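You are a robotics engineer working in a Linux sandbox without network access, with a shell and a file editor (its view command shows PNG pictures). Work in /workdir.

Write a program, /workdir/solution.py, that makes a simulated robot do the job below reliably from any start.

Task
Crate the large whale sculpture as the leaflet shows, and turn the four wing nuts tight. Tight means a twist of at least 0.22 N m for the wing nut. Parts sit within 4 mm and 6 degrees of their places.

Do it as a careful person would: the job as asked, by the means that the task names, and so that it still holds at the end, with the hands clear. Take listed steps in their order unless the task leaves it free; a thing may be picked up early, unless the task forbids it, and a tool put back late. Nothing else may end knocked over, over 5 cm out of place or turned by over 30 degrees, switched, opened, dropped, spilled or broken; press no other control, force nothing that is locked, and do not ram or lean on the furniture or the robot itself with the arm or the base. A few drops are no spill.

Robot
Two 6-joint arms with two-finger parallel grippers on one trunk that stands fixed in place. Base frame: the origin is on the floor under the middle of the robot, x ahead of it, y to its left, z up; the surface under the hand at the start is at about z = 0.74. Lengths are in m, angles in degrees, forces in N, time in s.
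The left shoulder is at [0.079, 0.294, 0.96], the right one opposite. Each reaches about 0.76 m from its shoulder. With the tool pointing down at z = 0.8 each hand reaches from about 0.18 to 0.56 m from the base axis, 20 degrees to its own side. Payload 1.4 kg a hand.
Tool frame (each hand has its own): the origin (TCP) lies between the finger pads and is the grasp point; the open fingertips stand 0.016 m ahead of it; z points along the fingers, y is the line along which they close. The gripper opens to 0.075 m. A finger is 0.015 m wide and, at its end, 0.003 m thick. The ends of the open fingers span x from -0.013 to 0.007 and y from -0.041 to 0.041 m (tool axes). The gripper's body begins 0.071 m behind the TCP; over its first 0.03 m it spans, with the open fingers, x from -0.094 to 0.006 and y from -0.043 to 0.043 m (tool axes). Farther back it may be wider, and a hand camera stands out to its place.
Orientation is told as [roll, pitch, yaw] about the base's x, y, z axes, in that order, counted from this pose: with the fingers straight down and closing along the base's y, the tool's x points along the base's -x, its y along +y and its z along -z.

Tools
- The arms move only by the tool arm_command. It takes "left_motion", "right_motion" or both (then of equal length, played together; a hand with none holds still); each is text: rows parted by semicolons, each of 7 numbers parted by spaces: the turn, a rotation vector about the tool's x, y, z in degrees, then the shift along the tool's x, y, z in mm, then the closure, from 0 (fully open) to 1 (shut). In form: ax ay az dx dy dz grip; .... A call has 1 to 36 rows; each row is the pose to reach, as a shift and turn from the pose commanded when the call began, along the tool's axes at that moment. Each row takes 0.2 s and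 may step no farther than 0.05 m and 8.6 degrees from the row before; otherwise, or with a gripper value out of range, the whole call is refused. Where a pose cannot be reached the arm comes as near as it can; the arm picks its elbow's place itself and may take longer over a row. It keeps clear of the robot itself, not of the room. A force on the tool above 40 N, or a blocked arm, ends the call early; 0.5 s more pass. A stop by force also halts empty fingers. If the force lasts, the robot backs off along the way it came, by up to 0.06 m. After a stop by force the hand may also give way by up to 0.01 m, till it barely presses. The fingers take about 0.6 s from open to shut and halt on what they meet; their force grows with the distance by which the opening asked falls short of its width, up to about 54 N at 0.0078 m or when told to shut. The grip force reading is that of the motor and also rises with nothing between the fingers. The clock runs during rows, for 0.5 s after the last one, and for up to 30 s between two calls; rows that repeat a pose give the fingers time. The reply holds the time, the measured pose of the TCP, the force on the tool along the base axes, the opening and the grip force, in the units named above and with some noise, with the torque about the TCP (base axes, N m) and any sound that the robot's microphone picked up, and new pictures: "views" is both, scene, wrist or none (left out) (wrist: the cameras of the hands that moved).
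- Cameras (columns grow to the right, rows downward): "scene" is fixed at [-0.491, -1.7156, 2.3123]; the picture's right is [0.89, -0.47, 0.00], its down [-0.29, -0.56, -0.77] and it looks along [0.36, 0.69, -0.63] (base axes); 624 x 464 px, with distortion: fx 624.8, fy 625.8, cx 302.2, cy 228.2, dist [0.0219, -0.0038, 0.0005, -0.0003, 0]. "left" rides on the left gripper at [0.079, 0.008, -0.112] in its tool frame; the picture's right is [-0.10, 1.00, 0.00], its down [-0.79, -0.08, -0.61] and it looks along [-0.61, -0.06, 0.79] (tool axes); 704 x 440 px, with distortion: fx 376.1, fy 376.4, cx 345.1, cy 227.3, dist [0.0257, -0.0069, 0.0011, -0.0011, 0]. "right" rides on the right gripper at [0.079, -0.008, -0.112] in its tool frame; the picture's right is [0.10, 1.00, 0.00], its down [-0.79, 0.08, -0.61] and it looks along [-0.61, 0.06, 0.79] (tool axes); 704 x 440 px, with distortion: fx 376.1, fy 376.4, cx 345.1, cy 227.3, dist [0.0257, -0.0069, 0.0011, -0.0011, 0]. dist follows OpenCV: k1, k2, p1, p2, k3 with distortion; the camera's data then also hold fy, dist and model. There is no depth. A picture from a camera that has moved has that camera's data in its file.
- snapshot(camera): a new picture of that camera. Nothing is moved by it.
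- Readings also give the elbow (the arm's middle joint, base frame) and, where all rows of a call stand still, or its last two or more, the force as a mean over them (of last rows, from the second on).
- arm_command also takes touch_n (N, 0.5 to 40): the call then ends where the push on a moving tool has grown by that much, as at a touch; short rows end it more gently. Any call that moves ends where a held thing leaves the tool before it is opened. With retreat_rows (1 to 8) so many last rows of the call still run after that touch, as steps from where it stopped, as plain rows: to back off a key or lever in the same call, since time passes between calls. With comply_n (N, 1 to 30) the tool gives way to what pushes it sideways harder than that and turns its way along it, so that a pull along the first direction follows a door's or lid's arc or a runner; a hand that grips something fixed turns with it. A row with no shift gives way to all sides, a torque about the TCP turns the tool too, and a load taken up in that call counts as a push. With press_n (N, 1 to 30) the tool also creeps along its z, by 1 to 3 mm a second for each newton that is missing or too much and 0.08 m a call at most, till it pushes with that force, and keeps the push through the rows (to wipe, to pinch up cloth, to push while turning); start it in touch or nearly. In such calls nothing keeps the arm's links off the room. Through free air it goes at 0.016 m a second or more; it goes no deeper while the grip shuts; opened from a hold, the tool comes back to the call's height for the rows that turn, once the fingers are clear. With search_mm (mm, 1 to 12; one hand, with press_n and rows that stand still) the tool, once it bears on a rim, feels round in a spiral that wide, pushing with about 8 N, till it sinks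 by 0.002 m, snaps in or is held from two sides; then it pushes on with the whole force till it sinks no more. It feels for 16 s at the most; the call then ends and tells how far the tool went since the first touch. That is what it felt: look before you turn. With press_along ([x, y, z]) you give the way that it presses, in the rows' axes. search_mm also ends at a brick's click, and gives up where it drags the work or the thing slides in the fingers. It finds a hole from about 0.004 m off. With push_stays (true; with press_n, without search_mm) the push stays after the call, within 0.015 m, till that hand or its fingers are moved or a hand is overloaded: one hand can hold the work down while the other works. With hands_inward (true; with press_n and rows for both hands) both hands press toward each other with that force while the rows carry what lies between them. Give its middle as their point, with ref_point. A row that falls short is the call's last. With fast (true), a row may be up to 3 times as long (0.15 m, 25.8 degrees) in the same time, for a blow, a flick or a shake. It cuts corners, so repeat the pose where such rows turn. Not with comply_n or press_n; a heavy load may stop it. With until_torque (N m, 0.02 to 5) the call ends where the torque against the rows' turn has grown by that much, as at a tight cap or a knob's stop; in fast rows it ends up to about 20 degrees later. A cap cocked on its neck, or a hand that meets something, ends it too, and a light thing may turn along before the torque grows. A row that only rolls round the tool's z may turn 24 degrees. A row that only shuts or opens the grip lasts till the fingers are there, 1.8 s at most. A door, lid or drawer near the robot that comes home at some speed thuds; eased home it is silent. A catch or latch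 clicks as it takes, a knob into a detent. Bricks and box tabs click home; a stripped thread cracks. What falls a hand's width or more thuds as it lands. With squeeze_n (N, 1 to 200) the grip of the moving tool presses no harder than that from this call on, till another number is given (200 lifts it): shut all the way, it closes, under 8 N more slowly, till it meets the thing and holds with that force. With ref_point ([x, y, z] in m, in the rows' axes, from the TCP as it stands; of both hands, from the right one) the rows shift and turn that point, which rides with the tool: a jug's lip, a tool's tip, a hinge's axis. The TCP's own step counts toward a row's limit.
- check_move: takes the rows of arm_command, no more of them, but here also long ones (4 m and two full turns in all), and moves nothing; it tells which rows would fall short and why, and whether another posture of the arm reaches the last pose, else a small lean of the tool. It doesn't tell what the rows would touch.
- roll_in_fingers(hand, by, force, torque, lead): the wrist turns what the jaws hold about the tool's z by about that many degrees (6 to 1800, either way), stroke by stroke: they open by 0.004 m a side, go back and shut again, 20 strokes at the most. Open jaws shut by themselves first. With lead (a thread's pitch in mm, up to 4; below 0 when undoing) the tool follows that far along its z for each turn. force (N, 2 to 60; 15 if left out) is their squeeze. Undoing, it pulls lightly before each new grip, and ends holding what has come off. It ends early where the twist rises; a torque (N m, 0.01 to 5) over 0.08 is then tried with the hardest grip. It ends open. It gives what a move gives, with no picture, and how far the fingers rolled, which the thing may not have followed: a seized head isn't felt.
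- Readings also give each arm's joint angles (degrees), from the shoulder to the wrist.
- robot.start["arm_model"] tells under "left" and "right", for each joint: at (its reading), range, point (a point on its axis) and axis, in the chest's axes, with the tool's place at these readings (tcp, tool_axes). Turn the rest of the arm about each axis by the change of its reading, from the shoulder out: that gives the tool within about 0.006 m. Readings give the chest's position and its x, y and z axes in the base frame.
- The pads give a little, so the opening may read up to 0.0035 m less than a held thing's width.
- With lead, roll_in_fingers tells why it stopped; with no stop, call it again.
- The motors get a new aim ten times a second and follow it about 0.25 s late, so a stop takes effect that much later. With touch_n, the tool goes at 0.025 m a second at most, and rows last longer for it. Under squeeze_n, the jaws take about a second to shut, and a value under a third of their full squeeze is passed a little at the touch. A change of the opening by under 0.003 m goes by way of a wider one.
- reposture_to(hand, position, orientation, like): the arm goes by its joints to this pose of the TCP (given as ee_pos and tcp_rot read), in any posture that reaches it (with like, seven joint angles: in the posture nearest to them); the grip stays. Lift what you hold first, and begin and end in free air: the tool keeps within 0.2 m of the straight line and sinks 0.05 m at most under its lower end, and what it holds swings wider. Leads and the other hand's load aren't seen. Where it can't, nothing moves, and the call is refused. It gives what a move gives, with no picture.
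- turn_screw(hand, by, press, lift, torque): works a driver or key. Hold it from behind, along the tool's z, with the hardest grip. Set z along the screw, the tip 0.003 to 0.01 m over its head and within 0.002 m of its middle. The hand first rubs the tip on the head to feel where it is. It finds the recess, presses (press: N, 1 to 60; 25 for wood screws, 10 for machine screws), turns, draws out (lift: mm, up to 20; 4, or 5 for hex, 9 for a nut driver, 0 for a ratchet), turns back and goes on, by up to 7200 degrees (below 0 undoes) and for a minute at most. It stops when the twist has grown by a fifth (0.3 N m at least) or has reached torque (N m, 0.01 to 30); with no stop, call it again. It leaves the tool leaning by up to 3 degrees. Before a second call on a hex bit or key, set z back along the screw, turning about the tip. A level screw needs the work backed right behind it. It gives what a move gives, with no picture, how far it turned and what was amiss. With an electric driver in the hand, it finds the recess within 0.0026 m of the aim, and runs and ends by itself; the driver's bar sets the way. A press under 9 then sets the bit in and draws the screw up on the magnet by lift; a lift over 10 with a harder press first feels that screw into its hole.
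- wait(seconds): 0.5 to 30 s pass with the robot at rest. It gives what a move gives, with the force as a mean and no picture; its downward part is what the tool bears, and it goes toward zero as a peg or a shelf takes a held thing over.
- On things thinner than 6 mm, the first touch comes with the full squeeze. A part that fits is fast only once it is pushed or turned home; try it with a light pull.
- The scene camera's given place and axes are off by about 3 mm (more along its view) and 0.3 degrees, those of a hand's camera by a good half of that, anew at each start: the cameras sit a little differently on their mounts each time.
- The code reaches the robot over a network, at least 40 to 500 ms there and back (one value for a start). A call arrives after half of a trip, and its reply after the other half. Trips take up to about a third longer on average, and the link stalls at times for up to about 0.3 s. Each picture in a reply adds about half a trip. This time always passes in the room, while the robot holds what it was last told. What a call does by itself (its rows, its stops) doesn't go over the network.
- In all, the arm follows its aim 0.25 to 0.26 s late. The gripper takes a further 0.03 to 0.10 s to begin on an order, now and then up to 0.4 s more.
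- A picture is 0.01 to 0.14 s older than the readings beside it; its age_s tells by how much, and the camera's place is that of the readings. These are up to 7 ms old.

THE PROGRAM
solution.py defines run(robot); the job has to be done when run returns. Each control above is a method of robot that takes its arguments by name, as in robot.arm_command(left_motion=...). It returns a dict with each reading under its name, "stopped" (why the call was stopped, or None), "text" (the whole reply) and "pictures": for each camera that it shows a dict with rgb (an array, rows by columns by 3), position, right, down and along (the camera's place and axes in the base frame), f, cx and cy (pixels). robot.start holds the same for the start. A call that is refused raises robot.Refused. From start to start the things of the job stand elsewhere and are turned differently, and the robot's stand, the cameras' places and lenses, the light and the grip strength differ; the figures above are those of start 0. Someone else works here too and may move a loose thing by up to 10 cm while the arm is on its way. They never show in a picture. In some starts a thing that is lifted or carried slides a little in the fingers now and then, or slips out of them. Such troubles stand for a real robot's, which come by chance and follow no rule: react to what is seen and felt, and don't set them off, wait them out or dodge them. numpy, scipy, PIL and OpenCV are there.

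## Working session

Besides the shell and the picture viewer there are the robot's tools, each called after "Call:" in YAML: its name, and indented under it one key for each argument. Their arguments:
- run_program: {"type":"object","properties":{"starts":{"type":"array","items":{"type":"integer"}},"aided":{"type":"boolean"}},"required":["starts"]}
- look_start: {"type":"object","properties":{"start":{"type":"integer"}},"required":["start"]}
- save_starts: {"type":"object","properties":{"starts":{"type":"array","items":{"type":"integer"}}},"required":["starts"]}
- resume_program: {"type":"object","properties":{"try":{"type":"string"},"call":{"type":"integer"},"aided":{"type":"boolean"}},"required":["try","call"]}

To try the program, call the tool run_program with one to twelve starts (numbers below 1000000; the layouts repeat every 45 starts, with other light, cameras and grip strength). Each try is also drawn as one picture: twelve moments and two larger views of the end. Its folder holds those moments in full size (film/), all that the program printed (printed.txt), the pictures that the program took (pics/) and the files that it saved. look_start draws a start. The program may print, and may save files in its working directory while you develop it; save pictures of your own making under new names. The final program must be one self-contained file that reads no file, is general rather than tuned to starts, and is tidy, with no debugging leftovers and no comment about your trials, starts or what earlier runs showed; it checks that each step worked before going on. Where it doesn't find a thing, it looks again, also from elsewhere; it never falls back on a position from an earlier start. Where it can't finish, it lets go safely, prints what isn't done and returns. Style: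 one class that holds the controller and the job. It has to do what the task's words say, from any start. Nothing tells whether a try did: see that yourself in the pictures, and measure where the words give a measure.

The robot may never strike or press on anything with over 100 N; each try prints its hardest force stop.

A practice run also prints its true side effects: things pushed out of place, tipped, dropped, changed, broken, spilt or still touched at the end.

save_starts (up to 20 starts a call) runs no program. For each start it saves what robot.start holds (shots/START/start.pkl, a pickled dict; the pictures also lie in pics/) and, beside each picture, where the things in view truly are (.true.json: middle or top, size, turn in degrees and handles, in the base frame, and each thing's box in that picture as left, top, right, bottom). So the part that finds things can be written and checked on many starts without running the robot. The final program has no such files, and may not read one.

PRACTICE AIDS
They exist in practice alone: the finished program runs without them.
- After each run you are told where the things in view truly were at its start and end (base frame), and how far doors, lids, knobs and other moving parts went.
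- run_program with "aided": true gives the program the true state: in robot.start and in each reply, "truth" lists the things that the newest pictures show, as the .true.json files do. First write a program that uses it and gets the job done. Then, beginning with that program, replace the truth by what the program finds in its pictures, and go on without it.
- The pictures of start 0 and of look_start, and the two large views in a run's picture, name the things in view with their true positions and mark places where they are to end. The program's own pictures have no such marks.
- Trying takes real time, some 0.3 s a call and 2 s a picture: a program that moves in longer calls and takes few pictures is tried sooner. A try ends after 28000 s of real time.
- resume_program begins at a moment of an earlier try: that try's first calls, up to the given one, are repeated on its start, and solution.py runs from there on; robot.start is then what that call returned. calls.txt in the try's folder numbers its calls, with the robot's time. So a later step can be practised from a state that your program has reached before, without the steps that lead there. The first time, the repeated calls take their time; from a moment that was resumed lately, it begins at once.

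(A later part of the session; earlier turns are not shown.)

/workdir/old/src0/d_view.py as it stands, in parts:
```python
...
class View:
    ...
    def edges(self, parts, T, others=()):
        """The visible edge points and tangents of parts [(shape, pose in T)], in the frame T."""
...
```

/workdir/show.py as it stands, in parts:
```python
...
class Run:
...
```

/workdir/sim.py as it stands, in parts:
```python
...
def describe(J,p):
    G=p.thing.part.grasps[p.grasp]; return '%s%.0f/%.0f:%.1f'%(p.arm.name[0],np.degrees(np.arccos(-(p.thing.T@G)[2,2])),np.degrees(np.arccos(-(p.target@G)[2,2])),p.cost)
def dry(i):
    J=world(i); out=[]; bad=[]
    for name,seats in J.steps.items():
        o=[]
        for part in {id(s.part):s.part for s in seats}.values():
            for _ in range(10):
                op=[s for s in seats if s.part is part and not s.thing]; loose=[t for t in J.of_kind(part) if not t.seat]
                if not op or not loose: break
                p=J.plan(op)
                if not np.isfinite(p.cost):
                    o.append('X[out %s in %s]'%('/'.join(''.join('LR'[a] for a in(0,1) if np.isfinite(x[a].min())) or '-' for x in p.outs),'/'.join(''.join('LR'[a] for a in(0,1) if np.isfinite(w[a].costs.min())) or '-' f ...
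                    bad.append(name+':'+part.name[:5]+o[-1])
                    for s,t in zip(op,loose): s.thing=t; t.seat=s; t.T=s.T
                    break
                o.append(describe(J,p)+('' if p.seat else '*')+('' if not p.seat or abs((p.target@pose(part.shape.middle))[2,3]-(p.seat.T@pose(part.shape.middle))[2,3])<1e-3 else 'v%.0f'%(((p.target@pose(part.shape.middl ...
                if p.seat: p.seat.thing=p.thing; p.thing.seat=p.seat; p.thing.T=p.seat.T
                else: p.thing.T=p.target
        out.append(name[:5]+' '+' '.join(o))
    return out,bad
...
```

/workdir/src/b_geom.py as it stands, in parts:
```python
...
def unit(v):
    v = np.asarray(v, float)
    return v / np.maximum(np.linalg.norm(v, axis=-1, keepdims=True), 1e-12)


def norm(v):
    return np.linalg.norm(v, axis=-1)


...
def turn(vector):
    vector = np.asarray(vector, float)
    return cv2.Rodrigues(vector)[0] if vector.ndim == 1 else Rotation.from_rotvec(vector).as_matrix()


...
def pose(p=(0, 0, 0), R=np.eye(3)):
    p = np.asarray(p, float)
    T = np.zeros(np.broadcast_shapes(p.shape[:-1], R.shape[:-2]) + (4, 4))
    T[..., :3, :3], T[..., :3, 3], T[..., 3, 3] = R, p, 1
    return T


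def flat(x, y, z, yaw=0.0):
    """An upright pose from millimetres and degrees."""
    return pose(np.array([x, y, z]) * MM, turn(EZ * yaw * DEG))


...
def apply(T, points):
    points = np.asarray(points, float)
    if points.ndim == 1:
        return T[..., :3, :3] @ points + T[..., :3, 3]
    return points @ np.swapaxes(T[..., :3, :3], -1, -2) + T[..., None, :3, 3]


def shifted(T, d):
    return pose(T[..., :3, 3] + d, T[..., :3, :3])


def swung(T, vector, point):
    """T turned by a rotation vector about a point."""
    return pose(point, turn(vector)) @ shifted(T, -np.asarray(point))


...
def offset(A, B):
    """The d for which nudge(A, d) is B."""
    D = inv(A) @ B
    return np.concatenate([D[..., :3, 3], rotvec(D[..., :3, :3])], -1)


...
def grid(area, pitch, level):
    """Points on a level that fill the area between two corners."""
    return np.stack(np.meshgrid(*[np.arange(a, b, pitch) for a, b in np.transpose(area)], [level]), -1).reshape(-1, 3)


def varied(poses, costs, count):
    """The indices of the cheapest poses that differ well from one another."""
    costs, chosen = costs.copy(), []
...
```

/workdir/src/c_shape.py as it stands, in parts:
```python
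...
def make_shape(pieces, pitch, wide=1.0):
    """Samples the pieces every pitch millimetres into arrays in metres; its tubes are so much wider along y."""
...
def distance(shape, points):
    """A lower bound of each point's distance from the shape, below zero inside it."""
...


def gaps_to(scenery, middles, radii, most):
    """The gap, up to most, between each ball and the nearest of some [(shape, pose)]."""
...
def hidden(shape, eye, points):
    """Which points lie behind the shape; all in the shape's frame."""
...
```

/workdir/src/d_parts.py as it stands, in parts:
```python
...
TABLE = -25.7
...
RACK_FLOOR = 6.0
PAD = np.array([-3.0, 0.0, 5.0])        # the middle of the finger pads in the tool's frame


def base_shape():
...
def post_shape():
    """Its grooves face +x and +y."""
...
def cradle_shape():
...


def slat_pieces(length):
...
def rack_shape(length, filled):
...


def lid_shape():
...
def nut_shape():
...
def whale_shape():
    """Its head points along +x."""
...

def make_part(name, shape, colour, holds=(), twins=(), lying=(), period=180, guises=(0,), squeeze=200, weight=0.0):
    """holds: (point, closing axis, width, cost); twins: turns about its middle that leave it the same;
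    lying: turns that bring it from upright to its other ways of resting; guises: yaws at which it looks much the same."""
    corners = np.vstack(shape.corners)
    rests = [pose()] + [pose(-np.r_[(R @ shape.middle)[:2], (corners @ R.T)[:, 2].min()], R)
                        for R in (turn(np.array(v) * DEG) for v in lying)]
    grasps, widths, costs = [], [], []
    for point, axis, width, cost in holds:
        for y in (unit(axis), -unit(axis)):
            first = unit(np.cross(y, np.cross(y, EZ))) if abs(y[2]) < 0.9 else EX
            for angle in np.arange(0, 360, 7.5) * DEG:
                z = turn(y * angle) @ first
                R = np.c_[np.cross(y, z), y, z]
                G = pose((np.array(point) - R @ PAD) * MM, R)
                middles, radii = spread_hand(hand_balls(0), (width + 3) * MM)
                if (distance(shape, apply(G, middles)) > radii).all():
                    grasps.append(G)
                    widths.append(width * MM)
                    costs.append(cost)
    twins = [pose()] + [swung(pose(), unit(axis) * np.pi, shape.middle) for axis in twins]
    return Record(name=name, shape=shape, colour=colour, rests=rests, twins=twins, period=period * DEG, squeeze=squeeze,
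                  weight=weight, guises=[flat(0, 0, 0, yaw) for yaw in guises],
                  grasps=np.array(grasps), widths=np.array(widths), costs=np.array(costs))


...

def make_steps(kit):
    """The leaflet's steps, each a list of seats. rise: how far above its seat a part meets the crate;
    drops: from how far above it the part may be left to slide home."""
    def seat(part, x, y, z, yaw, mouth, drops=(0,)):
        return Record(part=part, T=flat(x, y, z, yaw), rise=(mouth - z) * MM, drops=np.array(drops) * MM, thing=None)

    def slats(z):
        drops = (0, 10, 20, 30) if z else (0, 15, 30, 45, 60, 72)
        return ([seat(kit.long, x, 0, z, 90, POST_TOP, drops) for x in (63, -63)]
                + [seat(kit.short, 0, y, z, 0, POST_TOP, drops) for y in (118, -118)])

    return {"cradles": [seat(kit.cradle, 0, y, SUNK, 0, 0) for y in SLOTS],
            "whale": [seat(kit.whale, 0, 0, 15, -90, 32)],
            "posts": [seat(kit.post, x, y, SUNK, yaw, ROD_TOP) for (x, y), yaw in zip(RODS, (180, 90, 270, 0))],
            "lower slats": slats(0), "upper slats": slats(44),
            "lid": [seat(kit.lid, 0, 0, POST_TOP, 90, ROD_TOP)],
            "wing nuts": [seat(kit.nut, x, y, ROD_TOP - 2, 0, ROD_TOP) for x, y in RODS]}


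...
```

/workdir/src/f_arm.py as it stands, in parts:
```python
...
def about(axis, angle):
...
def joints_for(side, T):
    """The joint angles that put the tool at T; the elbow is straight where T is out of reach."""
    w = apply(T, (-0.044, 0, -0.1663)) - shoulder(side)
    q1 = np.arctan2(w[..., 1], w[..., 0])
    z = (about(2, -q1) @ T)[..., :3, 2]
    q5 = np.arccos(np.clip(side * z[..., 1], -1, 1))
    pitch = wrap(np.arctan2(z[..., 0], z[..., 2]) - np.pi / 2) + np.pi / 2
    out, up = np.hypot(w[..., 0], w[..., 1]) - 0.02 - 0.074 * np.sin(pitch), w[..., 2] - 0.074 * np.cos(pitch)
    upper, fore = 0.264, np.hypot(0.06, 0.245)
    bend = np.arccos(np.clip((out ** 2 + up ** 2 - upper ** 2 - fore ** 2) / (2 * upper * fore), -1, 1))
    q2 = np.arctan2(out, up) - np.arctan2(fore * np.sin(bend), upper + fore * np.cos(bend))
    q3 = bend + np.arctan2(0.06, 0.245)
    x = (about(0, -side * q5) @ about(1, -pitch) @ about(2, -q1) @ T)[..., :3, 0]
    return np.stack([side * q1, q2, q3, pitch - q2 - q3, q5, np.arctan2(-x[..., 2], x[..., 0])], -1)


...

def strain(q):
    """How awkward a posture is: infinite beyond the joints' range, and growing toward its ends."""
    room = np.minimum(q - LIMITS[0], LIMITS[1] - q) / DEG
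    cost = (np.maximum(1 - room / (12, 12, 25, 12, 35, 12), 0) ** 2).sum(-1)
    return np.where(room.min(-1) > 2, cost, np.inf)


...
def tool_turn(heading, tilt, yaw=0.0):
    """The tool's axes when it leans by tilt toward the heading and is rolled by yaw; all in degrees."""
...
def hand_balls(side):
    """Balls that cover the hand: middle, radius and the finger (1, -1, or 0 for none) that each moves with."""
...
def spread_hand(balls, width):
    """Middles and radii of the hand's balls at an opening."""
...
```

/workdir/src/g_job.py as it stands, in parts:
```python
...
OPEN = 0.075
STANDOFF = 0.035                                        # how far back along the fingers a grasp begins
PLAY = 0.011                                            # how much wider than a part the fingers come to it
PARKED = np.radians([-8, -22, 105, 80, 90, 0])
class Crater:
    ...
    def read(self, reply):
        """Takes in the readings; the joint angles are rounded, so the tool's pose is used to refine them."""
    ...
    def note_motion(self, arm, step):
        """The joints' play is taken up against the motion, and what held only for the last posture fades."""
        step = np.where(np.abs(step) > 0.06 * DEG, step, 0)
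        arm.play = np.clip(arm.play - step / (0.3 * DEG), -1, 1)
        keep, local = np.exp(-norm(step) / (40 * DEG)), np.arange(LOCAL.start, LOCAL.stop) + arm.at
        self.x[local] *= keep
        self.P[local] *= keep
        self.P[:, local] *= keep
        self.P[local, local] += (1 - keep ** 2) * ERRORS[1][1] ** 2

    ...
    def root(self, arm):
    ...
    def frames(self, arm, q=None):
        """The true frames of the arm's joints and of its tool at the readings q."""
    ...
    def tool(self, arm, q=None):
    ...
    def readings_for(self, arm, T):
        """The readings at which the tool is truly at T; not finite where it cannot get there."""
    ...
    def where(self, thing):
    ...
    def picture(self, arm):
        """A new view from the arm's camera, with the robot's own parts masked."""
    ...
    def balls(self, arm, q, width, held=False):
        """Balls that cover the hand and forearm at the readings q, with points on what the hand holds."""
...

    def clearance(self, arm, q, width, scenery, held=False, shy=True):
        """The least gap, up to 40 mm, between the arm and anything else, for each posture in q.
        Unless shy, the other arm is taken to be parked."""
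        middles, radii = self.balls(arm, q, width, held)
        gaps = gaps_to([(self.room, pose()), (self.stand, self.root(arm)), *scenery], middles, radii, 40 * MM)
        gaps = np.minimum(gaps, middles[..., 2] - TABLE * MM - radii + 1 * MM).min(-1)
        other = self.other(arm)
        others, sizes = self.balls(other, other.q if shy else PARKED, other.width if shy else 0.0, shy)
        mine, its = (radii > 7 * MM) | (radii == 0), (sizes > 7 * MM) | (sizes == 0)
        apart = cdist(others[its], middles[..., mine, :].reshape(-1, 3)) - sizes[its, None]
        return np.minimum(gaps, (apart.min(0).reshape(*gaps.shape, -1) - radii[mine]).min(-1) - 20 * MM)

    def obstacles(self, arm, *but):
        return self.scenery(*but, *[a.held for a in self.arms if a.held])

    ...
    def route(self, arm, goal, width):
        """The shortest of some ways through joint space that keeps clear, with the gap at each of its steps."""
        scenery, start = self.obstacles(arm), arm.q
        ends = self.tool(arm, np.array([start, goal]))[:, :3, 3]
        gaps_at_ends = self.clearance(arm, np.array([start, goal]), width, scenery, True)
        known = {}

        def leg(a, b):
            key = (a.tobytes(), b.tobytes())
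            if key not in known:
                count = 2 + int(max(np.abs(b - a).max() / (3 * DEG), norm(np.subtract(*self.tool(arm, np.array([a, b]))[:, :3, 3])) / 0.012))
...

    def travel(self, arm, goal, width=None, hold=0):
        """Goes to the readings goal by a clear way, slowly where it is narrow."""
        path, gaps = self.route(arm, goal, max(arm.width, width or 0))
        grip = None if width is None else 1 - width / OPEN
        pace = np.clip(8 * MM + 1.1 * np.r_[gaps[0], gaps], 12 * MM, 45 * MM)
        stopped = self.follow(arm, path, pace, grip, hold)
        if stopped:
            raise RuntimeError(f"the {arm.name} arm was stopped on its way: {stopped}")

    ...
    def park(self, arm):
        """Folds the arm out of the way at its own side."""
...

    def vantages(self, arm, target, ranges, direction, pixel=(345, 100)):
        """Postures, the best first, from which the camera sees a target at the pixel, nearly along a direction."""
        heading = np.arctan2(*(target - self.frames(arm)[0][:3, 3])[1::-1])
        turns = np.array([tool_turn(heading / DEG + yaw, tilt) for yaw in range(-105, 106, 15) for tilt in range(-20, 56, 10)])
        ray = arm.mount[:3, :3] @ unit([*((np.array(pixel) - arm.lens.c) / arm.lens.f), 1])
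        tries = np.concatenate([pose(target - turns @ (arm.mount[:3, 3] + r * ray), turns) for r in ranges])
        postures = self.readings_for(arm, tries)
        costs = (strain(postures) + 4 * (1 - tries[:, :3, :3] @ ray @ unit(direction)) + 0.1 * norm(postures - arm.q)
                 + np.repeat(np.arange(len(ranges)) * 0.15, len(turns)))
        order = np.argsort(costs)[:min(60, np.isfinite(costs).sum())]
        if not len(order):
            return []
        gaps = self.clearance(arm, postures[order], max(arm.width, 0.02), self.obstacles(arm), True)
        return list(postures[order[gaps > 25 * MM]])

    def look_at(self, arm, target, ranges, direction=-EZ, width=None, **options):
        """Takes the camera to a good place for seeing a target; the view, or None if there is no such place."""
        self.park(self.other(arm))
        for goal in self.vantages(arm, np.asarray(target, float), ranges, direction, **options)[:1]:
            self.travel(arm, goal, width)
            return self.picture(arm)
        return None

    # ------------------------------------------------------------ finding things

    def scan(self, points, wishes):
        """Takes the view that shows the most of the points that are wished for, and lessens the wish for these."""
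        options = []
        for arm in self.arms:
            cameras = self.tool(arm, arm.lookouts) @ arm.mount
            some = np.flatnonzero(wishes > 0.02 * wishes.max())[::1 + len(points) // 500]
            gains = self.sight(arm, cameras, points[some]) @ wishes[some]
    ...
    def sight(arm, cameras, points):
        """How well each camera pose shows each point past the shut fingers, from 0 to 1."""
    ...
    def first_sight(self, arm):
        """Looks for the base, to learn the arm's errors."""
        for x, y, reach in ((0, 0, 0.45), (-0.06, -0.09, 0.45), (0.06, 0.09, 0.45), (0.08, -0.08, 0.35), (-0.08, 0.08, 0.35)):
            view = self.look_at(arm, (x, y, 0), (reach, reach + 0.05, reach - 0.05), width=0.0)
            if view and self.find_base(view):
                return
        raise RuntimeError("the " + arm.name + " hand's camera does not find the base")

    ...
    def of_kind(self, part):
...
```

```bash
cd /workdir && python - <<'E'
s=open('src/d_parts.py').read()
old=s[s.index("def make_part("):s.index("def make_steps")]
new='''def hold(point, axis, width, cost, depth=5.0):
    """A way to pinch a part: the point lies between the pads, depth ahead of the TCP, and the fingers close along axis."""
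    return Record(point=np.array(point, float), axis=unit(axis), width=width, cost=cost, pad=np.array([depth / 4 - 4, 0, depth]))


def make_part(name, shape, colour, holds=(), twins=(), lying=(), period=180, guises=(0,), skews=(), weight=0.0):
    """twins: axes of half turns that leave it the same; lying: turns that bring it to its other ways of resting;
    guises: yaws at which it looks much the same; skews: turns that the closing fingers may give it."""
    corners = np.vstack(shape.corners)
    rests = [pose()] + [pose(-np.r_[(R @ shape.middle)[:2], (corners @ R.T)[:, 2].min()], R)
                        for R in (turn(np.array(v) * DEG) for v in lying)]
    grasps = []
    for h in holds:
        middles, radii = spread_hand(hand_balls(0), (h.width + 3) * MM)
        for y in (h.axis, -h.axis):
            z = turn(np.outer(np.arange(0, 360, 6) * DEG, y)) @ unit(np.cross(y, np.cross(y, EZ)))
            R = np.stack([np.cross(y, z), np.broadcast_to(y, z.shape), z], -1)
            G = pose((h.point - R @ h.pad) * MM, R)
            grasps += [(T, h.point * MM, h.width * MM, h.cost) for T in G[(distance(shape, apply(G, middles)) > radii).all(1)]]
    grasps, pinches, widths, costs = map(np.array, zip(*grasps)) if grasps else [()] * 4
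    return Record(name=name, shape=shape, colour=colour, rests=rests, period=period * DEG, weight=weight,
                  twins=[pose()] + [swung(pose(), unit(axis) * np.pi, shape.middle) for axis in twins],
                  guises=[flat(0, 0, 0, yaw) for yaw in guises], grasps=grasps, pinches=pinches, widths=widths, costs=costs,
                  skews=[np.zeros(3)] + [np.array(skew) * sign * DEG for skew in skews for sign in (1, -1)])


def make_kit():
    kit = Record(base=make_part("base", base_shape(), "wood"))
    kit.cradle = make_part(
        "cradle", cradle_shape(), "grey", twins=[EZ], lying=[(90, 0, 0), (0, 90, 0), (180, 0, 0)],
        skews=[EZ * 12, EZ * 24, EZ * 36],
        holds=[hold((0, 0, 14), EY, 16, 0), hold((0, 0, 24), EX, 58, 0.5), hold((0, 0, 29), EX, 58, 2, 11),
               *[hold((x, 0, 22), EY, 16, 0.4) for x in (17, -17)], *[hold((x, 0, 28), EY, 16, 2, 11) for x in (24, -24)]])
    kit.whale = make_part(
        "whale", whale_shape(), "red", period=360, weight=1.0, skews=[EZ * 12, EZ * 24],
        holds=[hold((x, 0, 23), turn(EX * roll) @ EY, 44, abs(x - 24) / 20 + 4 * abs(roll))
               for x in (14, 24, 34) for roll in (0, 0.2, -0.2, 0.4, -0.4)])
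    kit.post = make_part(
        "post", post_shape(), "wood", period=360, guises=(0, 90, 180, 270), twins=[(1, 1, 0)], lying=[(90, 0, 0)], weight=0.4,
        skews=[EZ * 12, EZ * 24],
        holds=[hold((0, 0, z), axis, 28, abs(z - 47.5) / 80) for z in (12, 30, 47.5, 65, 83) for axis in (EX, EY)])
    kit.racks = {}
    for name, length, along in (("long", 220, (0, 25, -25, 50, -50)), ("short", 110, (0, 12, -12, 24, -24))):
        setattr(kit, name, make_part(
            name + " slat", make_shape(slat_pieces(length), 3.0), "wood", twins=[EZ, EX, EY], lying=[(90, 0, 0)],
            weight=length / 500, holds=[hold((x, 0, z), EY, 8, (x / 35) ** 2) for x in along for z in (30, 14)]))
        kit.racks[name] = [make_part(name + " rack", rack_shape(length, filled), "wood") for filled in (True, False)]
    kit.lid = make_part(
        "lid", lid_shape(), "wood", twins=[EZ], weight=2.0, skews=[EY * 6, EY * 12],
        holds=[hold((0, y, 23), EX, 21, abs(y) / 10) for y in (0, 12, -12)])
    kit.nut = make_part(
        "nut", nut_shape(), "grey", twins=[EZ], skews=[EZ * 15, EZ * 30],
        holds=[hold((0, 0, 6), EY, 16, 0, 11.5), hold((0, 0, 13), EX, 35.6, 1, 9)])
    return kit


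'''
s=s.replace(old,new).replace("PAD = np.array([-3.0, 0.0, 5.0])        # the middle of the finger pads in the tool's frame\n","")
open('src/d_parts.py','w').write(s)
E
cat > src/h_plan.py <<'E'

    # ------------------------------------------------------------ choosing grasps

    def reach_costs(self, arm, tools, rise):
        """How awkward it is to hold something at these tool poses, to lift it by rise and to back off from it."""
        costs = np.full(tools.shape[:-2], np.inf)
        wrists = apply(tools, (-0.044, 0, -0.1663))
        some = ((tools[..., 2, 2] < 0.1) & (apply(tools, (0.083, 0, -0.118))[..., 2] > (TABLE + 15) * MM)
                & (norm(wrists - self.frames(arm)[0][:3, 3]) < 0.62))
        some[some] = np.isfinite(strain(joints_for(arm.side, inv(self.root(arm)) @ tools[some]), -12))
        if some.any():
            rise = np.broadcast_to(rise, some.shape)[some]
            poses = np.array([tools[some], shifted(tools[some], np.outer(rise, EZ)), tools[some] @ pose(EZ * -STANDOFF)])
            postures = self.readings_for(arm, poses)
            twisted = np.abs(postures - postures[0]).max((0, 2)) > 60 * DEG
            costs[some] = np.where(twisted, np.inf, strain(postures).max(0) + 0.5 * (1 + tools[some][:, 2, 2]))
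        return costs

    def room_costs(self, arm, tools, openings, rise, scenery):
        """How tight it is for the hand at these tool poses, on the way to them and on the way up from them."""
        poses = [tools @ pose(EZ * -back) for back in np.linspace(0, STANDOFF, 4)]
        poses += [shifted(tools, np.outer(rise * up, EZ)) for up in np.linspace(0, 1, 2 + int(rise.max() / 0.02))[1:]]
        openings = openings - np.where(np.arange(len(poses)) < 4, 0, PLAY)[:, None]
        gaps = self.clearance(arm, self.readings_for(arm, np.array(poses)), openings, scenery, shy=False).min(0)
        return np.where(gaps > 1 * MM, 2 * np.maximum(1 - gaps / (8 * MM), 0) ** 2, np.inf)

    def make_table(self, thing, arms, tools, openings, rise, extra):
        """Choices of a tool pose, in rows and columns; the room for the hand is checked only for the promising ones."""
        arms, openings, rise, extra = (np.broadcast_to(a, tools.shape[:2]) for a in (arms, openings, rise, extra))
        table = Record(thing=thing, arms=arms, tools=tools, openings=openings, rise=rise, costs=extra.copy(),
                       checked=np.zeros(arms.shape, bool))
        for a, arm in enumerate(self.arms):
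            own = (arms == a) & np.isfinite(extra)
            table.costs[own] += self.reach_costs(arm, tools[own], rise[own])
        return table

    def cheapest(self, tables, extra=0.0, without=()):
        """The column for which the tables' best rows cost the least together: that cost, the column and those rows."""
        while True:
            totals = extra + sum(table.costs.min(0) for table in tables)
            columns = np.argsort(totals)[:min(30, np.isfinite(totals).sum())]
            if not len(columns):
                return np.inf, 0, [0] * len(tables)
            rows = [table.costs[:, columns].argmin(0) for table in tables]
            if all(table.checked[row[0], columns[0]] for table, row in zip(tables, rows)):
                return totals[columns[0]], columns[0], [row[0] for row in rows]
            for table, row in zip(tables, rows):
                self.check_room(table, row, columns, without)

    def check_room(self, table, rows, columns, without=()):
        for a, arm in enumerate(self.arms):
            own = (table.arms[rows, columns] == a) & ~table.checked[rows, columns]
            at = rows[own], columns[own]
            if own.any():
                scenery = self.obstacles(table.thing, *without)
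                table.costs[at] += self.room_costs(arm, table.tools[at], table.openings[at], table.rise[at], scenery)
                table.checked[at] = True

    def lift_of(self, thing):
        """How far straight up a thing has to be taken to be free."""
        shape, heights = thing.part.shape, np.arange(5, 140, 5) * MM
        points = apply(thing.T, np.vstack([shape.edges[::4, :3], shape.tubes[::4, :3]])) + heights[:, None, None] * EZ
        near = gaps_to(self.scenery(thing), points, 0.0, 5 * MM).min(1) < 4 * MM
        return max(20 * MM, heights[near].max(initial=0) + 8 * MM)

    def ways_out(self, thing):
        """The table for picking a thing up: a row for each skew, a column for each arm and grasp."""
        part, tools, openings, extra = thing.part, [], [], []
        for skew in part.skews:
            G = pose(part.pinches, turn(skew)) @ shifted(part.grasps, -part.pinches)
            opening = np.minimum(part.widths + PLAY + norm(skew) * 0.045, OPEN)
            middles, radii = spread_hand(self.right.balls, opening - 0.5 * PLAY)
            clear = (gaps_to([(part.shape, pose())], apply(G, middles), radii, 1 * MM).min(1) > 0) | (norm(skew) == 0)
            turned = thing.T @ G @ inv(part.grasps)
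            if norm(skew) and abs(thing.T[2, :3] @ unit(skew)) > 0.9:
                corners = apply(turned[clear], part.shape.edges[::12, :3])
                clear[clear] = gaps_to(self.obstacles(thing), corners, 0.0, 5 * MM).min(1, initial=1.0) > 2 * MM
            tools.append(thing.T @ G)
            openings.append(opening)
            extra.append(np.where(clear, norm(skew) * 5 + (norm(skew) > 0), np.inf))
        return self.make_table(thing, np.repeat([0, 1], len(part.grasps)), np.tile(tools, (1, 2, 1, 1)), np.tile(openings, 2),
                               self.lift_of(thing), np.tile(extra + part.costs, 2))

    def ways_in(self, thing, seat):
        """The table for putting a thing in its seat: a row for each pose at which it may be let go."""
        part = thing.part
        turns = about(2, np.arange(0, 180, 15) * DEG) if part is self.kit.nut else [pose()]
        targets, drops = map(np.array, zip(*[(shifted(seat.T, EZ * drop) @ T @ twin, [drop])
                                             for drop in seat.drops for T in turns for twin in part.twins]))
        table = self.make_table(thing, np.repeat([0, 1], len(part.grasps)), np.tile(targets[:, None] @ part.grasps, (1, 2, 1, 1)),
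                                np.tile(part.widths + PLAY, 2), seat.rise - drops + 12 * MM,
                                drops / (15 * MM) + (drops > 0) + np.tile(part.costs, 2))
        table.targets = targets
        return table

    def make_move(self, cost, out, row, column, seat, target):
        return Record(cost=cost, thing=out.thing, arm=self.arms[out.arms[row, column]], opening=out.openings[row, column],
                      reach=inv(out.thing.T) @ out.tools[row, column], grasp=column % len(out.thing.part.grasps),
                      lift=out.rise[row, column], seat=seat, target=target)

    def move_to_seat(self, out, seat, way):
        cost, column, rows = self.cheapest([out, way])
        return self.make_move(cost, out, rows[0], column, seat, way.targets[rows[1]])

    def spots(self, thing):
        """Poses at which the thing could stand for a while, with the cost of each."""
        shape = thing.part.shape
        places = grid(np.array([(self.bench[0, 0] + 0.04, -0.42), (0.2, 0.46)]), 25 * MM, TABLE * MM)
        tries = shifted(about(2, np.arange(0, 360, 15) * DEG), places[:, None]).reshape(-1, 4, 4)
        skin = np.vstack([shape.core[:10], shape.edges[::1 + len(shape.edges) // 40, :3]])
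        for points in (skin[:4], skin):
            points = apply(tries, points)
            gaps = np.minimum(gaps_to([(self.room, pose()), *self.obstacles(thing)], points, 0.0, 30 * MM),
                              points[..., 0] - self.bench[0, 0] - 10 * MM).min(1)
            tries, gaps = tries[gaps > 10 * MM], gaps[gaps > 10 * MM]
        return tries, 1 - gaps / (30 * MM)

    def good_columns(self, table, count=12):
        """For each arm, some well-differing columns of a table that have room for the hand."""
        columns = np.flatnonzero(np.isfinite(table.costs.min(0)))
        for _ in range(3):
            self.check_room(table, table.costs[:, columns].argmin(0), columns)
        costs, grasps = np.where(table.checked, table.costs, np.inf).min(0), table.thing.part.grasps
        return [a * len(grasps) + k for a, own in enumerate(costs.reshape(2, -1)) for k in varied(grasps, own, count)]

    def move_to_spot(self, out, ways, shun=None):
        """The first of two moves to the seats of ways, with the thing put down between them.
        With no ways: a move to where it is easy to reach, and out of the way of the point shun."""
        thing, part = out.thing, out.thing.part
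        spots, extra = self.spots(thing)
        firsts = self.good_columns(out)
        halves = [[(column, np.where(out.checked, out.costs, np.inf)[:, column].min()) for column in firsts],
                  [(column, way.costs[:, column].min()) for way in ways for column in self.good_columns(way, 8)]]
        if not ways:
            halves.pop()
            extra = extra + 8 * np.min([norm(spots[:, :2, 3] - self.frames(arm)[0][:2, 3]) for arm in self.arms], 0)
        if shun is not None:
            extra = extra + np.where(norm(spots[:, :3, 3] - shun) < 0.22, np.inf, 0)
        if not all(halves) or not len(spots):
            return Record(cost=np.inf)
        tables = []
        for half in halves:
            columns, costs = map(np.array, zip(*half))
            arms, grasps = np.divmod(columns, len(part.grasps))
            tables.append(self.make_table(thing, arms[:, None], spots @ part.grasps[grasps, None], part.widths[grasps, None] + PLAY,
                                          20 * MM, (costs + 0.5 * part.costs[grasps])[:, None]))
        cost, spot, rows = self.cheapest(tables, extra)
        column = firsts[rows[0]]
        return self.make_move(cost + 3, out, np.where(out.checked, out.costs, np.inf)[:, column].argmin(), column, None, spots[spot])

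    def move_blocker(self, thing):
        """A move that takes away a loose neighbour which keeps the hands from the thing."""
        for other in sorted(self.things, key=lambda other: norm(other.T[:3, 3] - thing.T[:3, 3]))[1:5]:
            if len(other.part.grasps) and not other.seat and np.isfinite(self.cheapest([self.ways_out(thing)], 0, [other])[0]):
                move = self.move_to_spot(self.ways_out(other), [], thing.T[:3, 3])
                if np.isfinite(move.cost):
                    return move
        return Record(cost=np.inf)

    def plan(self, seats):
        """The next move toward filling these seats, which all take the same part."""
        loose = [thing for thing in self.of_kind(seats[0].part) if not thing.seat]
        outs, ways = [self.ways_out(thing) for thing in loose], [self.ways_in(loose[0], seat) for seat in seats]
        moves = [[self.move_to_seat(out, seat, way) for seat, way in zip(seats, ways)] for out in outs]
        pairs = zip(*linear_sum_assignment([[min(move.cost, 9) for move in row] for row in moves]))
        best = min((moves[i][j] for i, j in pairs), key=lambda move: move.cost)
        if best.cost > 6:
            best = min([best] + [self.move_to_spot(out, ways) for out in outs], key=lambda move: move.cost)
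        for last_resort in (lambda out: self.move_blocker(out.thing), lambda out: self.move_to_spot(out, [])):
            for out in outs:
                if not np.isfinite(best.cost) and any(np.isfinite(way.costs.min()) for way in ways):
                    best = last_resort(out)
        best.outs, best.ways = outs, ways
        return best
E
python - <<'E'
s=open('/workdir/src/f_arm.py').read()
s=s.replace('''def strain(q):''','''def strain(q, margin=2):''').replace("room.min(-1) > 2,","room.min(-1) > margin,")
s=s.replace('''    return np.stack([side * q1, q2, q3, pitch - q2 - q3, q5''','''    return np.stack([side * q1, q2, q3, pitch - q2 - q3, q5''')
open('/workdir/src/f_arm.py','w').write(s)
s=open('/workdir/src/g_job.py').read()
s=s.replace("def obstacles(self, arm, *but):","def obstacles(self, *but):").replace("self.obstacles(arm)","self.obstacles()")
open('/workdir/src/g_job.py','w').write(s)
s=open('/workdir/sim.py').read()
s=s.replace("np.isfinite(x[a].min())","np.isfinite(J.cheapest([x],np.where(x.arms[0]==a,0,np.inf))[0])").replace("np.isfinite(w[a].costs.min())","np.isfinite(J.cheapest([w],np.where(w.arms[0]==a,0,np.inf))[0])")
s=s.replace("""return '%s%.0f/%.0f:%.1f'%(p.arm.name[0],np.degrees(np.arccos(-(p.thing.T@G)[2,2])),np.degrees(np.arccos(-(p.target@G)[2,2])),p.cost)""",
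"""sk=norm(offset(G,p.reach)[3:])/DEG; return '%s%.0f/%.0f%s:%.1f'%(p.arm.name[0],np.degrees(np.arccos(-(p.thing.T@p.reach)[2,2])),np.degrees(np.arccos(-(p.target@G)[2,2])),'s%.0f'%sk if sk>1 else '',p.cost)""")
s=s.replace("o.append(describe(J,p)+","o.append(('' if p.thing.part is part else '<'+p.thing.part.name+'>')+describe(J,p)+")
s=s.replace("        out.append(name[:5]","            else: bad.append(name+' LOOP')\n        out.append(name[:5]")
open('/workdir/sim.py','w').write(s)
E
time python sim.py "[7,12]" v
```

```text
7 [ 0.46 -0.02] 3s 
     cradl l30/30:1.2 r42/42s12:3.3 
     whale l30/30:0.1 
     posts r36/36:0.2 l42/42:0.3 r48/48:0.3 r24/24:0.5 
     lower l6/6:0.8 r36/36:4.0v15 l24/24:0.9 l48/48:5.5v45 
     upper l6/6:0.0 l36/36:1.7 l6/6:0.0 l48/48:1.6 
     lid r18/18:0.0 
     wing  r0/0:0.9 l6/6:1.2 l18/18:1.5 r24/24:2.1
12 [ 0.5  -0.17] 8s 
     cradl r30/30:0.9 r48/48s24:9.0 
     whale <long slat>l0/0:5.3* <long slat>l0/0:5.7* <long slat>l0/0:6.1* <short slat>l18/18:5.7* <long slat>r18/18:6.2* <short slat>l0/0:6.3* <short slat>l0/0:6.5* <short slat>l18/18:6.6* l26/26:10.4* l13/13:7.8* 
     posts r36/36:0.2 r36/36:0.2 r24/24:0.5 r48/48:1.3 
     lower r0/0:0.4 r36/36:8.6* r18/18:3.5 r24/24:0.8 r24/24:1.1 
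     upper r36/36:5.5 r42/42:8.9* r24/24:1.7 r6/6:0.0 l36/36:0.3 
     lid r12/12:0.0 
     wing  r0/0:0.9 r0/0:1.0 r24/24:1.6 X[out - in LR]
real	0m11.532s
user	0m10.734s
sys	0m0.694s
```

```bash
cd /workdir && python - <<'E'
s=open('/workdir/src/h_plan.py').read()
old=s[s.index("        for last_resort in"):s.index("        best.outs, best.ways")]
new='''        for out in outs:
            if not np.isfinite(best.cost) and any(np.isfinite(way.costs.min()) for way in ways):
                best = self.move_to_spot(out, []) if np.isfinite(self.cheapest([out])[0]) else self.move_blocker(out.thing)
'''
s=s.replace(old,new)
open('/workdir/src/h_plan.py','w').write(s)
s=open('/workdir/sim.py').read()
s=s.replace("            else: bad.append(name+' LOOP')\n","            else: bad.append(name+' LOOP')\n        hard=[x for x in o if x[0]!='X' and (float(x.split(':')[1].split('v')[0].strip('*'))>5 or '*' in x)]\n        if hard: bad.append(name[:3]+'{'+' '.join(hard[:4])+'}')\n")
open('/workdir/sim.py','w').write(s)
E
(python sim.py "range(0,45,2)" > tmp/e.txt &  python sim.py "range(1,45,2)" > tmp/o.txt; wait); cat tmp/e.txt tmp/o.txt | sort -n
```

```text
0 [ 0.37 -0.04] 10s low{l0/0:4.1*} win{l24/24s30:5.2}
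1 [ 0.41 -0.16] 4s
2 [ 0.46 -0.16] 5s cra{<post>r42/42:5.5* r48/48:6.2} upp{l0/0:3.2*}
3 [ 0.41 -0.15] 8s low{l18/18:4.0*} upp{l18/18:3.2*}
4 [ 0.5  -0.06] 6s wha{l38/38:7.3*} low{r48/48:5.8v45 l0/0:4.2*}
5 [ 0.41 -0.11] 7s low{l0/0:3.8*} upp{l6/6:3.0*} win{l48/48s15:5.3 l18/18s30:5.6}
6 [ 0.52 -0.01] 7s cra{l48/48:5.1} low{r60/60:6.9v60 l18/18:3.9*} lid:lidX[out - in LR]
7 [ 0.46 -0.02] 3s low{l48/48:5.5v45}
8 [ 0.41 -0.  ] 4s wha{l36/36:3.5*}
9 [ 0.41 -0.06] 8s low{l0/0:3.8*} upp{l0/0:3.0*}
10 [ 0.47 -0.16] 7s wha{l23/23:8.1*} low{l0/0:3.8*} upp{l0/0:3.0*} win{l36/36s30:6.0 l54/54s30:6.8}
11 [ 0.46 -0.11] 6s wha{l36/36:3.7*} low{l18/18:3.9*} upp{l18/18:3.1*}
12 [ 0.5  -0.17] 6s cra{r48/48s24:9.0} wha{l26/26:9.2* r42/42:3.8*} low{r42/42:5.8v15 l18/18:3.9*} upp{l18/18:3.1*} wing nuts:nutX[out - in LR]
13 [ 0.46 -0.17] 6s wha{l23/23:8.6*} low{l0/0:3.8*} upp{l0/0:3.0*} wing nuts:nutX[out - in LR]
14 [ 0.41 -0.05] 4s low{l48/48:5.6v45} upp{r18/18:5.6}
15 [ 0.41 -0.16] 6s wha{l36/36:3.4*} low{l0/0:3.8*} upp{l0/0:3.0*}
16 [ 0.55 -0.07] 16s cra{r48/48s24:5.3} whale:whaleX[out - in LR] posts LOOP pos{r60/60:8.5* l0/0:5.7* l0/0:5.7* l0/0:5.7*} lower slats:long X[out LR/LR/L in -] low{l18/18:3.9*} upper slats LOOP upp{l36/36:6.1* r0/0:5.6* r0/0:5.6* r0/0:5.6*} lid LOOP lid{r0/0:6.6* r0/0:6.6* r0/0:6.6* r0/0:6.6*} wing nuts:nutX[out - in LR] win{r24/24s30:6.3}
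17 [ 0.45 -0.06] 7s low{l0/0:3.8*} lid{r13/12s6:4.6*} wing nuts:nutX[out - in LR]
18 [ 0.51 -0.06] 7s cradles:cradlX[out - in LR] cra{l54/54s36:5.6} wha{l26/26:10.4*} low{r48/48:6.2v45 l0/0:3.8*} wing nuts:nutX[out - in LR]
19 [ 0.42 -0.15] 5s upp{l0/0:3.2*}
20 [ 0.41 -0.16] 4s wha{l36/36:3.4*}
21 [ 0.41 -0.  ] 4s wha{l23/23:5.5}
22 [ 0.51 -0.11] 7s cra{l54/54s36:5.9} low{r48/48:6.1v45 l0/0:3.8*} upp{l0/0:3.0*} lid:lidX[out - in LR] wing nuts:nutX[out - in R] win{l42/42s15:5.5}
23 [ 0.52 -0.1 ] 7s wha{l23/23:8.6*} low{r54/54:6.8v45 l0/0:4.3*} upp{l54/54:3.6*} wing nuts:nutX[out - in LR]
24 [ 0.46 -0.15] 7s wha{l36/36:4.2*} pos{r54/54:3.8*} low{l0/0:4.2*} upp{l0/0:3.4*}
25 [ 0.53 -0.15] 10s cra{<post>r72/72:7.7* r48/48:6.0*} wha{l32/32:8.9*} lower slats:long X[out LR/LR/LR in -] low{l0/0:4.2*} upper slats LOOP upp{l18/18:6.2* r12/12:5.9* r0/0:5.9* r0/0:5.9*} lid:lidX[out - in LR]
26 [ 0.47 -0.12] 6s low{l0/0:3.8*} upp{l0/0:3.0*}
27 [ 0.52 -0.11] 7s wha{l24/24:8.0*} low{r54/54:6.9v45 l0/0:4.2*} upp{l0/0:3.4*}
28 [ 0.46 -0.11] 7s low{l18/18:3.9*} upp{l18/18:3.1*}
29 [ 0.47 -0.15] 4s wha{l23/23:8.5*} low{r54/54:5.6v60} upp{l0/0:3.0*} lid:lidX[out - in LR] wing nuts:nutX[out - in LR]
30 [ 0.5  -0.06] 7s cra{l36/36s24:5.4 l54/54s12:7.7} low{r48/48:5.8v45 l0/0:3.8*} lid:lidX[out - in LR] wing nuts:nutX[out -/- in LR/R]
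31 [ 0.51 -0.16] 6s cra{l54/54s12:7.2*} wha{l23/23:10.2*} low{r48/48:7.6v72 l36/36:4.2*} upp{l36/36:3.4*} lid{r31/30s6:5.5*}
32 [ 0.46 -0.11] 7s wha{l36/36:4.5*} low{l0/0:3.7*} upp{l0/0:3.0*}
33 [ 0.35 -0.16] 6s low{r18/18:6.0v60} upp{l0/0:3.1*} wing nuts:nutX[out - in LR]
34 [ 0.55 -0.01] 10s cradles:cradlX[out - in LR] cra{r42/42s24:5.1} wha{l54/54s12:7.7*} pos{l54/54s12:10.2*} lower slats:long X[out LR/L/L in -] low{l0/0:3.8*} upper slats LOOP upp{l0/0:6.0* l36/36:6.0* r0/0:5.7* r0/0:5.7*} lid LOOP lid{r0/0:6.6* r0/0:6.6* r0/0:6.6* r0/0:6.6*} wing nuts:nutX[out -/- in LR/LR]
35 [ 0.52 -0.16] 11s wha{l36/36:7.5* l6/6:7.4* l21/21:9.3*} pos{r42/42s24:5.5} lower slats:long X[out LR/LR/LR in -] low{l18/18:3.9*} upper slats LOOP upp{l0/0:5.4* l0/0:5.4* l0/0:5.4* l0/0:5.4*} lid{r30/30:5.5*} wing nuts:nutX[out -/- in LR/R]
36 [ 0.45 -0.16] 5s wha{l36/36:3.9*} low{l0/0:3.8*} win{r12/12s30:5.6}
37 [ 0.41 -0.11] 7s low{l0/0:3.8*} upp{l6/6:3.0*}
38 [ 0.46 -0.15] 6s wha{l54/54s24:8.2*} low{l0/0:3.9*} upp{l0/0:3.1*}
39 [ 0.41 -0.11] 8s low{l0/0:3.8*} upp{l0/0:3.0*} win{l36/36s15:5.1}
40 [ 0.45 -0.17] 6s wha{l36/36:5.2*} low{l36/36:4.2*} upp{l36/36:3.4*}
41 [ 0.36 -0.07] 4s low{l48/48:5.9v45}
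42 [ 0.41 -0.07] 8s low{l0/0:3.8*}
43 [ 0.51 -0.06] 10s cradles:cradlX[out - in LR] wha{l54/54:3.9*} low{r54/54:6.5v45 l0/0:3.8*} upp{l0/0:3.1*} lid{r36/36:3.4*} win{r48/48s30:6.6}
44 [ 0.51 -0.06] 6s cra{l60/60:5.6} wha{l42/42:4.3*} pos{r72/72s24:5.3} low{r54/54:6.5v45 l0/0:3.8*} win{r48/48s15:5.4}
```

```bash
cd /workdir && python - <<'E'
s=open('src/g_job.py').read()
# clearance against given postures of the other arm
s=s.replace('''    def clearance(self, arm, q, width, scenery, held=False, shy=True):
        """The least gap, up to 40 mm, between the arm and anything else, for each posture in q.
        Unless shy, the other arm is taken to be parked."""''','''    def clearance(self, arm, q, width, scenery, held=False, beside=None):
        """The least gap, up to 40 mm, between the arm and anything else, for each posture in q.
        beside holds the postures of the other arm to reckon with, if not its present one."""''')
s=s.replace('''        others, sizes = self.balls(other, other.q if shy else PARKED, other.width if shy else 0.0, shy)
        mine, its = (radii > 7 * MM) | (radii == 0), (sizes > 7 * MM) | (sizes == 0)
        apart = cdist(others[its], middles[..., mine, :].reshape(-1, 3)) - sizes[its, None]
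''','''        others, sizes = self.balls(other, np.atleast_2d(other.q if beside is None else beside), other.width, True)
        mine, its = (radii > 7 * MM) | (radii < 2 * MM), (sizes > 7 * MM) | (sizes < 2 * MM)
        apart = cdist(others[:, its].reshape(-1, 3), middles[..., mine, :].reshape(-1, 3)) - np.tile(sizes[its], len(others))[:, None]
''')
s=s.replace("self.obstacles(), True, False) > 30","self.obstacles(), True, PARKED) > 30")
s=s.replace('''    def travel(self, arm, goal, width=None, hold=0):
        """Goes to the readings goal by a clear way, slowly where it is narrow."""
        path, gaps = self.route(arm, goal, max(arm.width, width or 0))
''','''    def make_room(self, arm, postures):
        """Parks the other arm if it is in the way of these postures."""
        near, parked = (self.clearance(arm, postures, OPEN, [], True, beside) for beside in (None, PARKED))
        if (near < np.minimum(parked, 15 * MM)).any():
            self.park(self.other(arm))

    def travel(self, arm, goal, width=None, hold=0):
        """Goes to the readings goal by a clear way, slowly where it is narrow."""
        if goal is not PARKED:
            self.make_room(arm, goal)
        try:
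            path, gaps = self.route(arm, goal, max(arm.width, width or 0))
        except RuntimeError:
            if goal is PARKED or self.parked(self.other(arm)):
                raise
            self.park(self.other(arm))
            path, gaps = self.route(arm, goal, max(arm.width, width or 0))
''')
old=s[s.index("    def vantages("):s.index("    # ------------------------------------------------------------ finding things")]
new='''    def vantage(self, arm, points, ranges, slant, beside=None):
        """The best posture, or None, from which the camera sees these points; slant gives the cost of each line of sight."""
        target, other = points.mean(0), self.other(arm)
        heading = np.arctan2(*(target - self.frames(arm)[0][:3, 3])[1::-1])
        turns = np.array([tool_turn(heading / DEG + yaw, tilt) for yaw in range(-105, 106, 15) for tilt in range(-20, 56, 10)])
        ray = arm.mount[:3, :3] @ unit([*((np.array((345, 95)) - arm.lens.c) / arm.lens.f), 1])
        tries = np.concatenate([pose(target - turns @ (arm.mount[:3, 3] + r * ray), turns) for r in ranges])
        postures = np.vstack([arm.q, self.readings_for(arm, tries)])
        postures = postures[np.isfinite(strain(postures))]
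        cameras = self.tool(arm, postures) @ arm.mount
        sights = target - cameras[:, :3, 3]
        costs = (strain(postures) + slant(unit(sights)) + 0.1 * norm(postures - arm.q) + 0.2 * (norm(postures - arm.q) > 0)
                 + 4 * np.maximum(norm(sights) - ranges[0], 0))
        shown = self.sight(arm, cameras, points) > 0
        order = np.argsort(costs + 4 * (1 - shown.mean(1)))[:120]
        order = order[self.clearance(arm, postures[order], 0.02, self.obstacles(), True, beside) > 25 * MM]
        middles, radii = self.balls(other, other.q if beside is None else np.atleast_2d(beside)[-1], other.width)
        for k in order:
            eye = cameras[k, :3, 3]
            rays = unit(points - eye)
            along = np.clip((middles - eye) @ rays.T, 0, norm(points - eye))
            shown[k] &= (norm(middles[:, None] - eye - along[..., None] * rays) > radii[:, None] + 3 * MM).all(0)
            for shape, T in self.obstacles():
                shown[k] &= ~hidden(shape, apply(inv(T), eye), apply(inv(T), points))
        order = order[shown[order].any(1)]
        return postures[min(order, key=lambda k: costs[k] + 4 * (1 - shown[k].mean()))] if len(order) else None

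    def look_at(self, arm, points, ranges):
        """Takes the camera to a good place above some points; the view, or None if there is no such place."""
        goal = self.vantage(arm, np.atleast_2d(points), ranges, lambda sights: 4 * (1 + sights[:, 2]), PARKED)
        if goal is None:
            return None
        self.park(self.other(arm))
        self.travel(arm, goal, None if arm.held else 0.0)
        return self.picture(arm)

'''
s=s.replace(old,new)
s=s.replace("view = self.look_at(arm, (x, y, 0), (reach, reach + 0.05, reach - 0.05), width=0.0)","view = self.look_at(arm, (x, y, 0.12), (reach - 0.12, reach - 0.07))")
s=s.replace('''        keep, local = np.exp''','''        keep, local = np.exp''')
open('src/g_job.py','w').write(s)
s=open('src/h_plan.py').read()
s=s.replace("scenery, shy=False)","scenery, beside=PARKED)")
open('src/h_plan.py','w').write(s)
E
grep -n "def first_sight" -A8 src/g_job.py; cat runs/010_start7/calls.txt | head -8; python - <<'E'
import sys; sys.path.insert(0,'/workdir')
from show import *
R=Run('010_start7'); print(R.log[5][3]['text'])
E
```

```text
608:    def first_sight(self, arm):
609-        """Looks for the base, to learn the arm's errors."""
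610-        for x, y, reach in ((0, 0, 0.45), (-0.06, -0.09, 0.45), (0.06, 0.09, 0.45), (0.08, -0.08, 0.35), (-0.08, 0.08, 0.35)):
611-            view = self.look_at(arm, (x, y, 0.12), (reach - 0.12, reach - 0.07))
612-            if view and self.find_base(view):
613-                return
614-        raise RuntimeError("the " + arm.name + " hand's camera does not find the base")
615-
616-    def survey(self):
1 1.8 s arm_command
2 4.1 s arm_command
3 5.0 s arm_command
4 8.4 s arm_command
5 10.7 s arm_command
6 11.6 s arm_command
7 14.9 s arm_command
8 15.9 s arm_command
clock: 11.6
left_ee_pos: [0.2424, 0.3257, 1.0536]
left_tcp_rot: [0.5, -17.9, 8.4]
left_wrist_force: [0.4, 1.0, 1.3]
left_mean force: [0.45, -0.6, 0.94]
left_torque: [0.06, -0.02, 0.01]
left_gripper_width: 0.0
left_grip_force: 39.7
left_joint angles: [-7.6, -22.8, 0.0, 105.0, 79.9, 90.8, 0.8]
left_elbow: [-0.0216, 0.2905, 1.2014]
right_ee_pos: [0.3331, -0.1165, 1.0372]
right_tcp_rot: [-0.2, -20.4, 34.9]
right_wrist_force: [-1.1, -1.6, -2.4]
right_mean force: [-0.95, -1.62, -1.03]
right_torque: [-0.01, 0.01, -0.03]
right_gripper_width: 0.0
right_grip_force: 42.5
right_joint angles: [34.0, 4.4, 0.0, 87.0, 68.3, 89.9, -0.9]
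right_elbow: [0.0924, -0.2785, 1.2239]
right joints allow a turn about the tool's z of: [120.0, -120.0]
chest position: [0.0, 0.0, 0.9601]
chest axes: [[1.0, 0.0, 0.0], [0.0, 1.0, 0.0], [0.0, 0.0, 1.0]]
```

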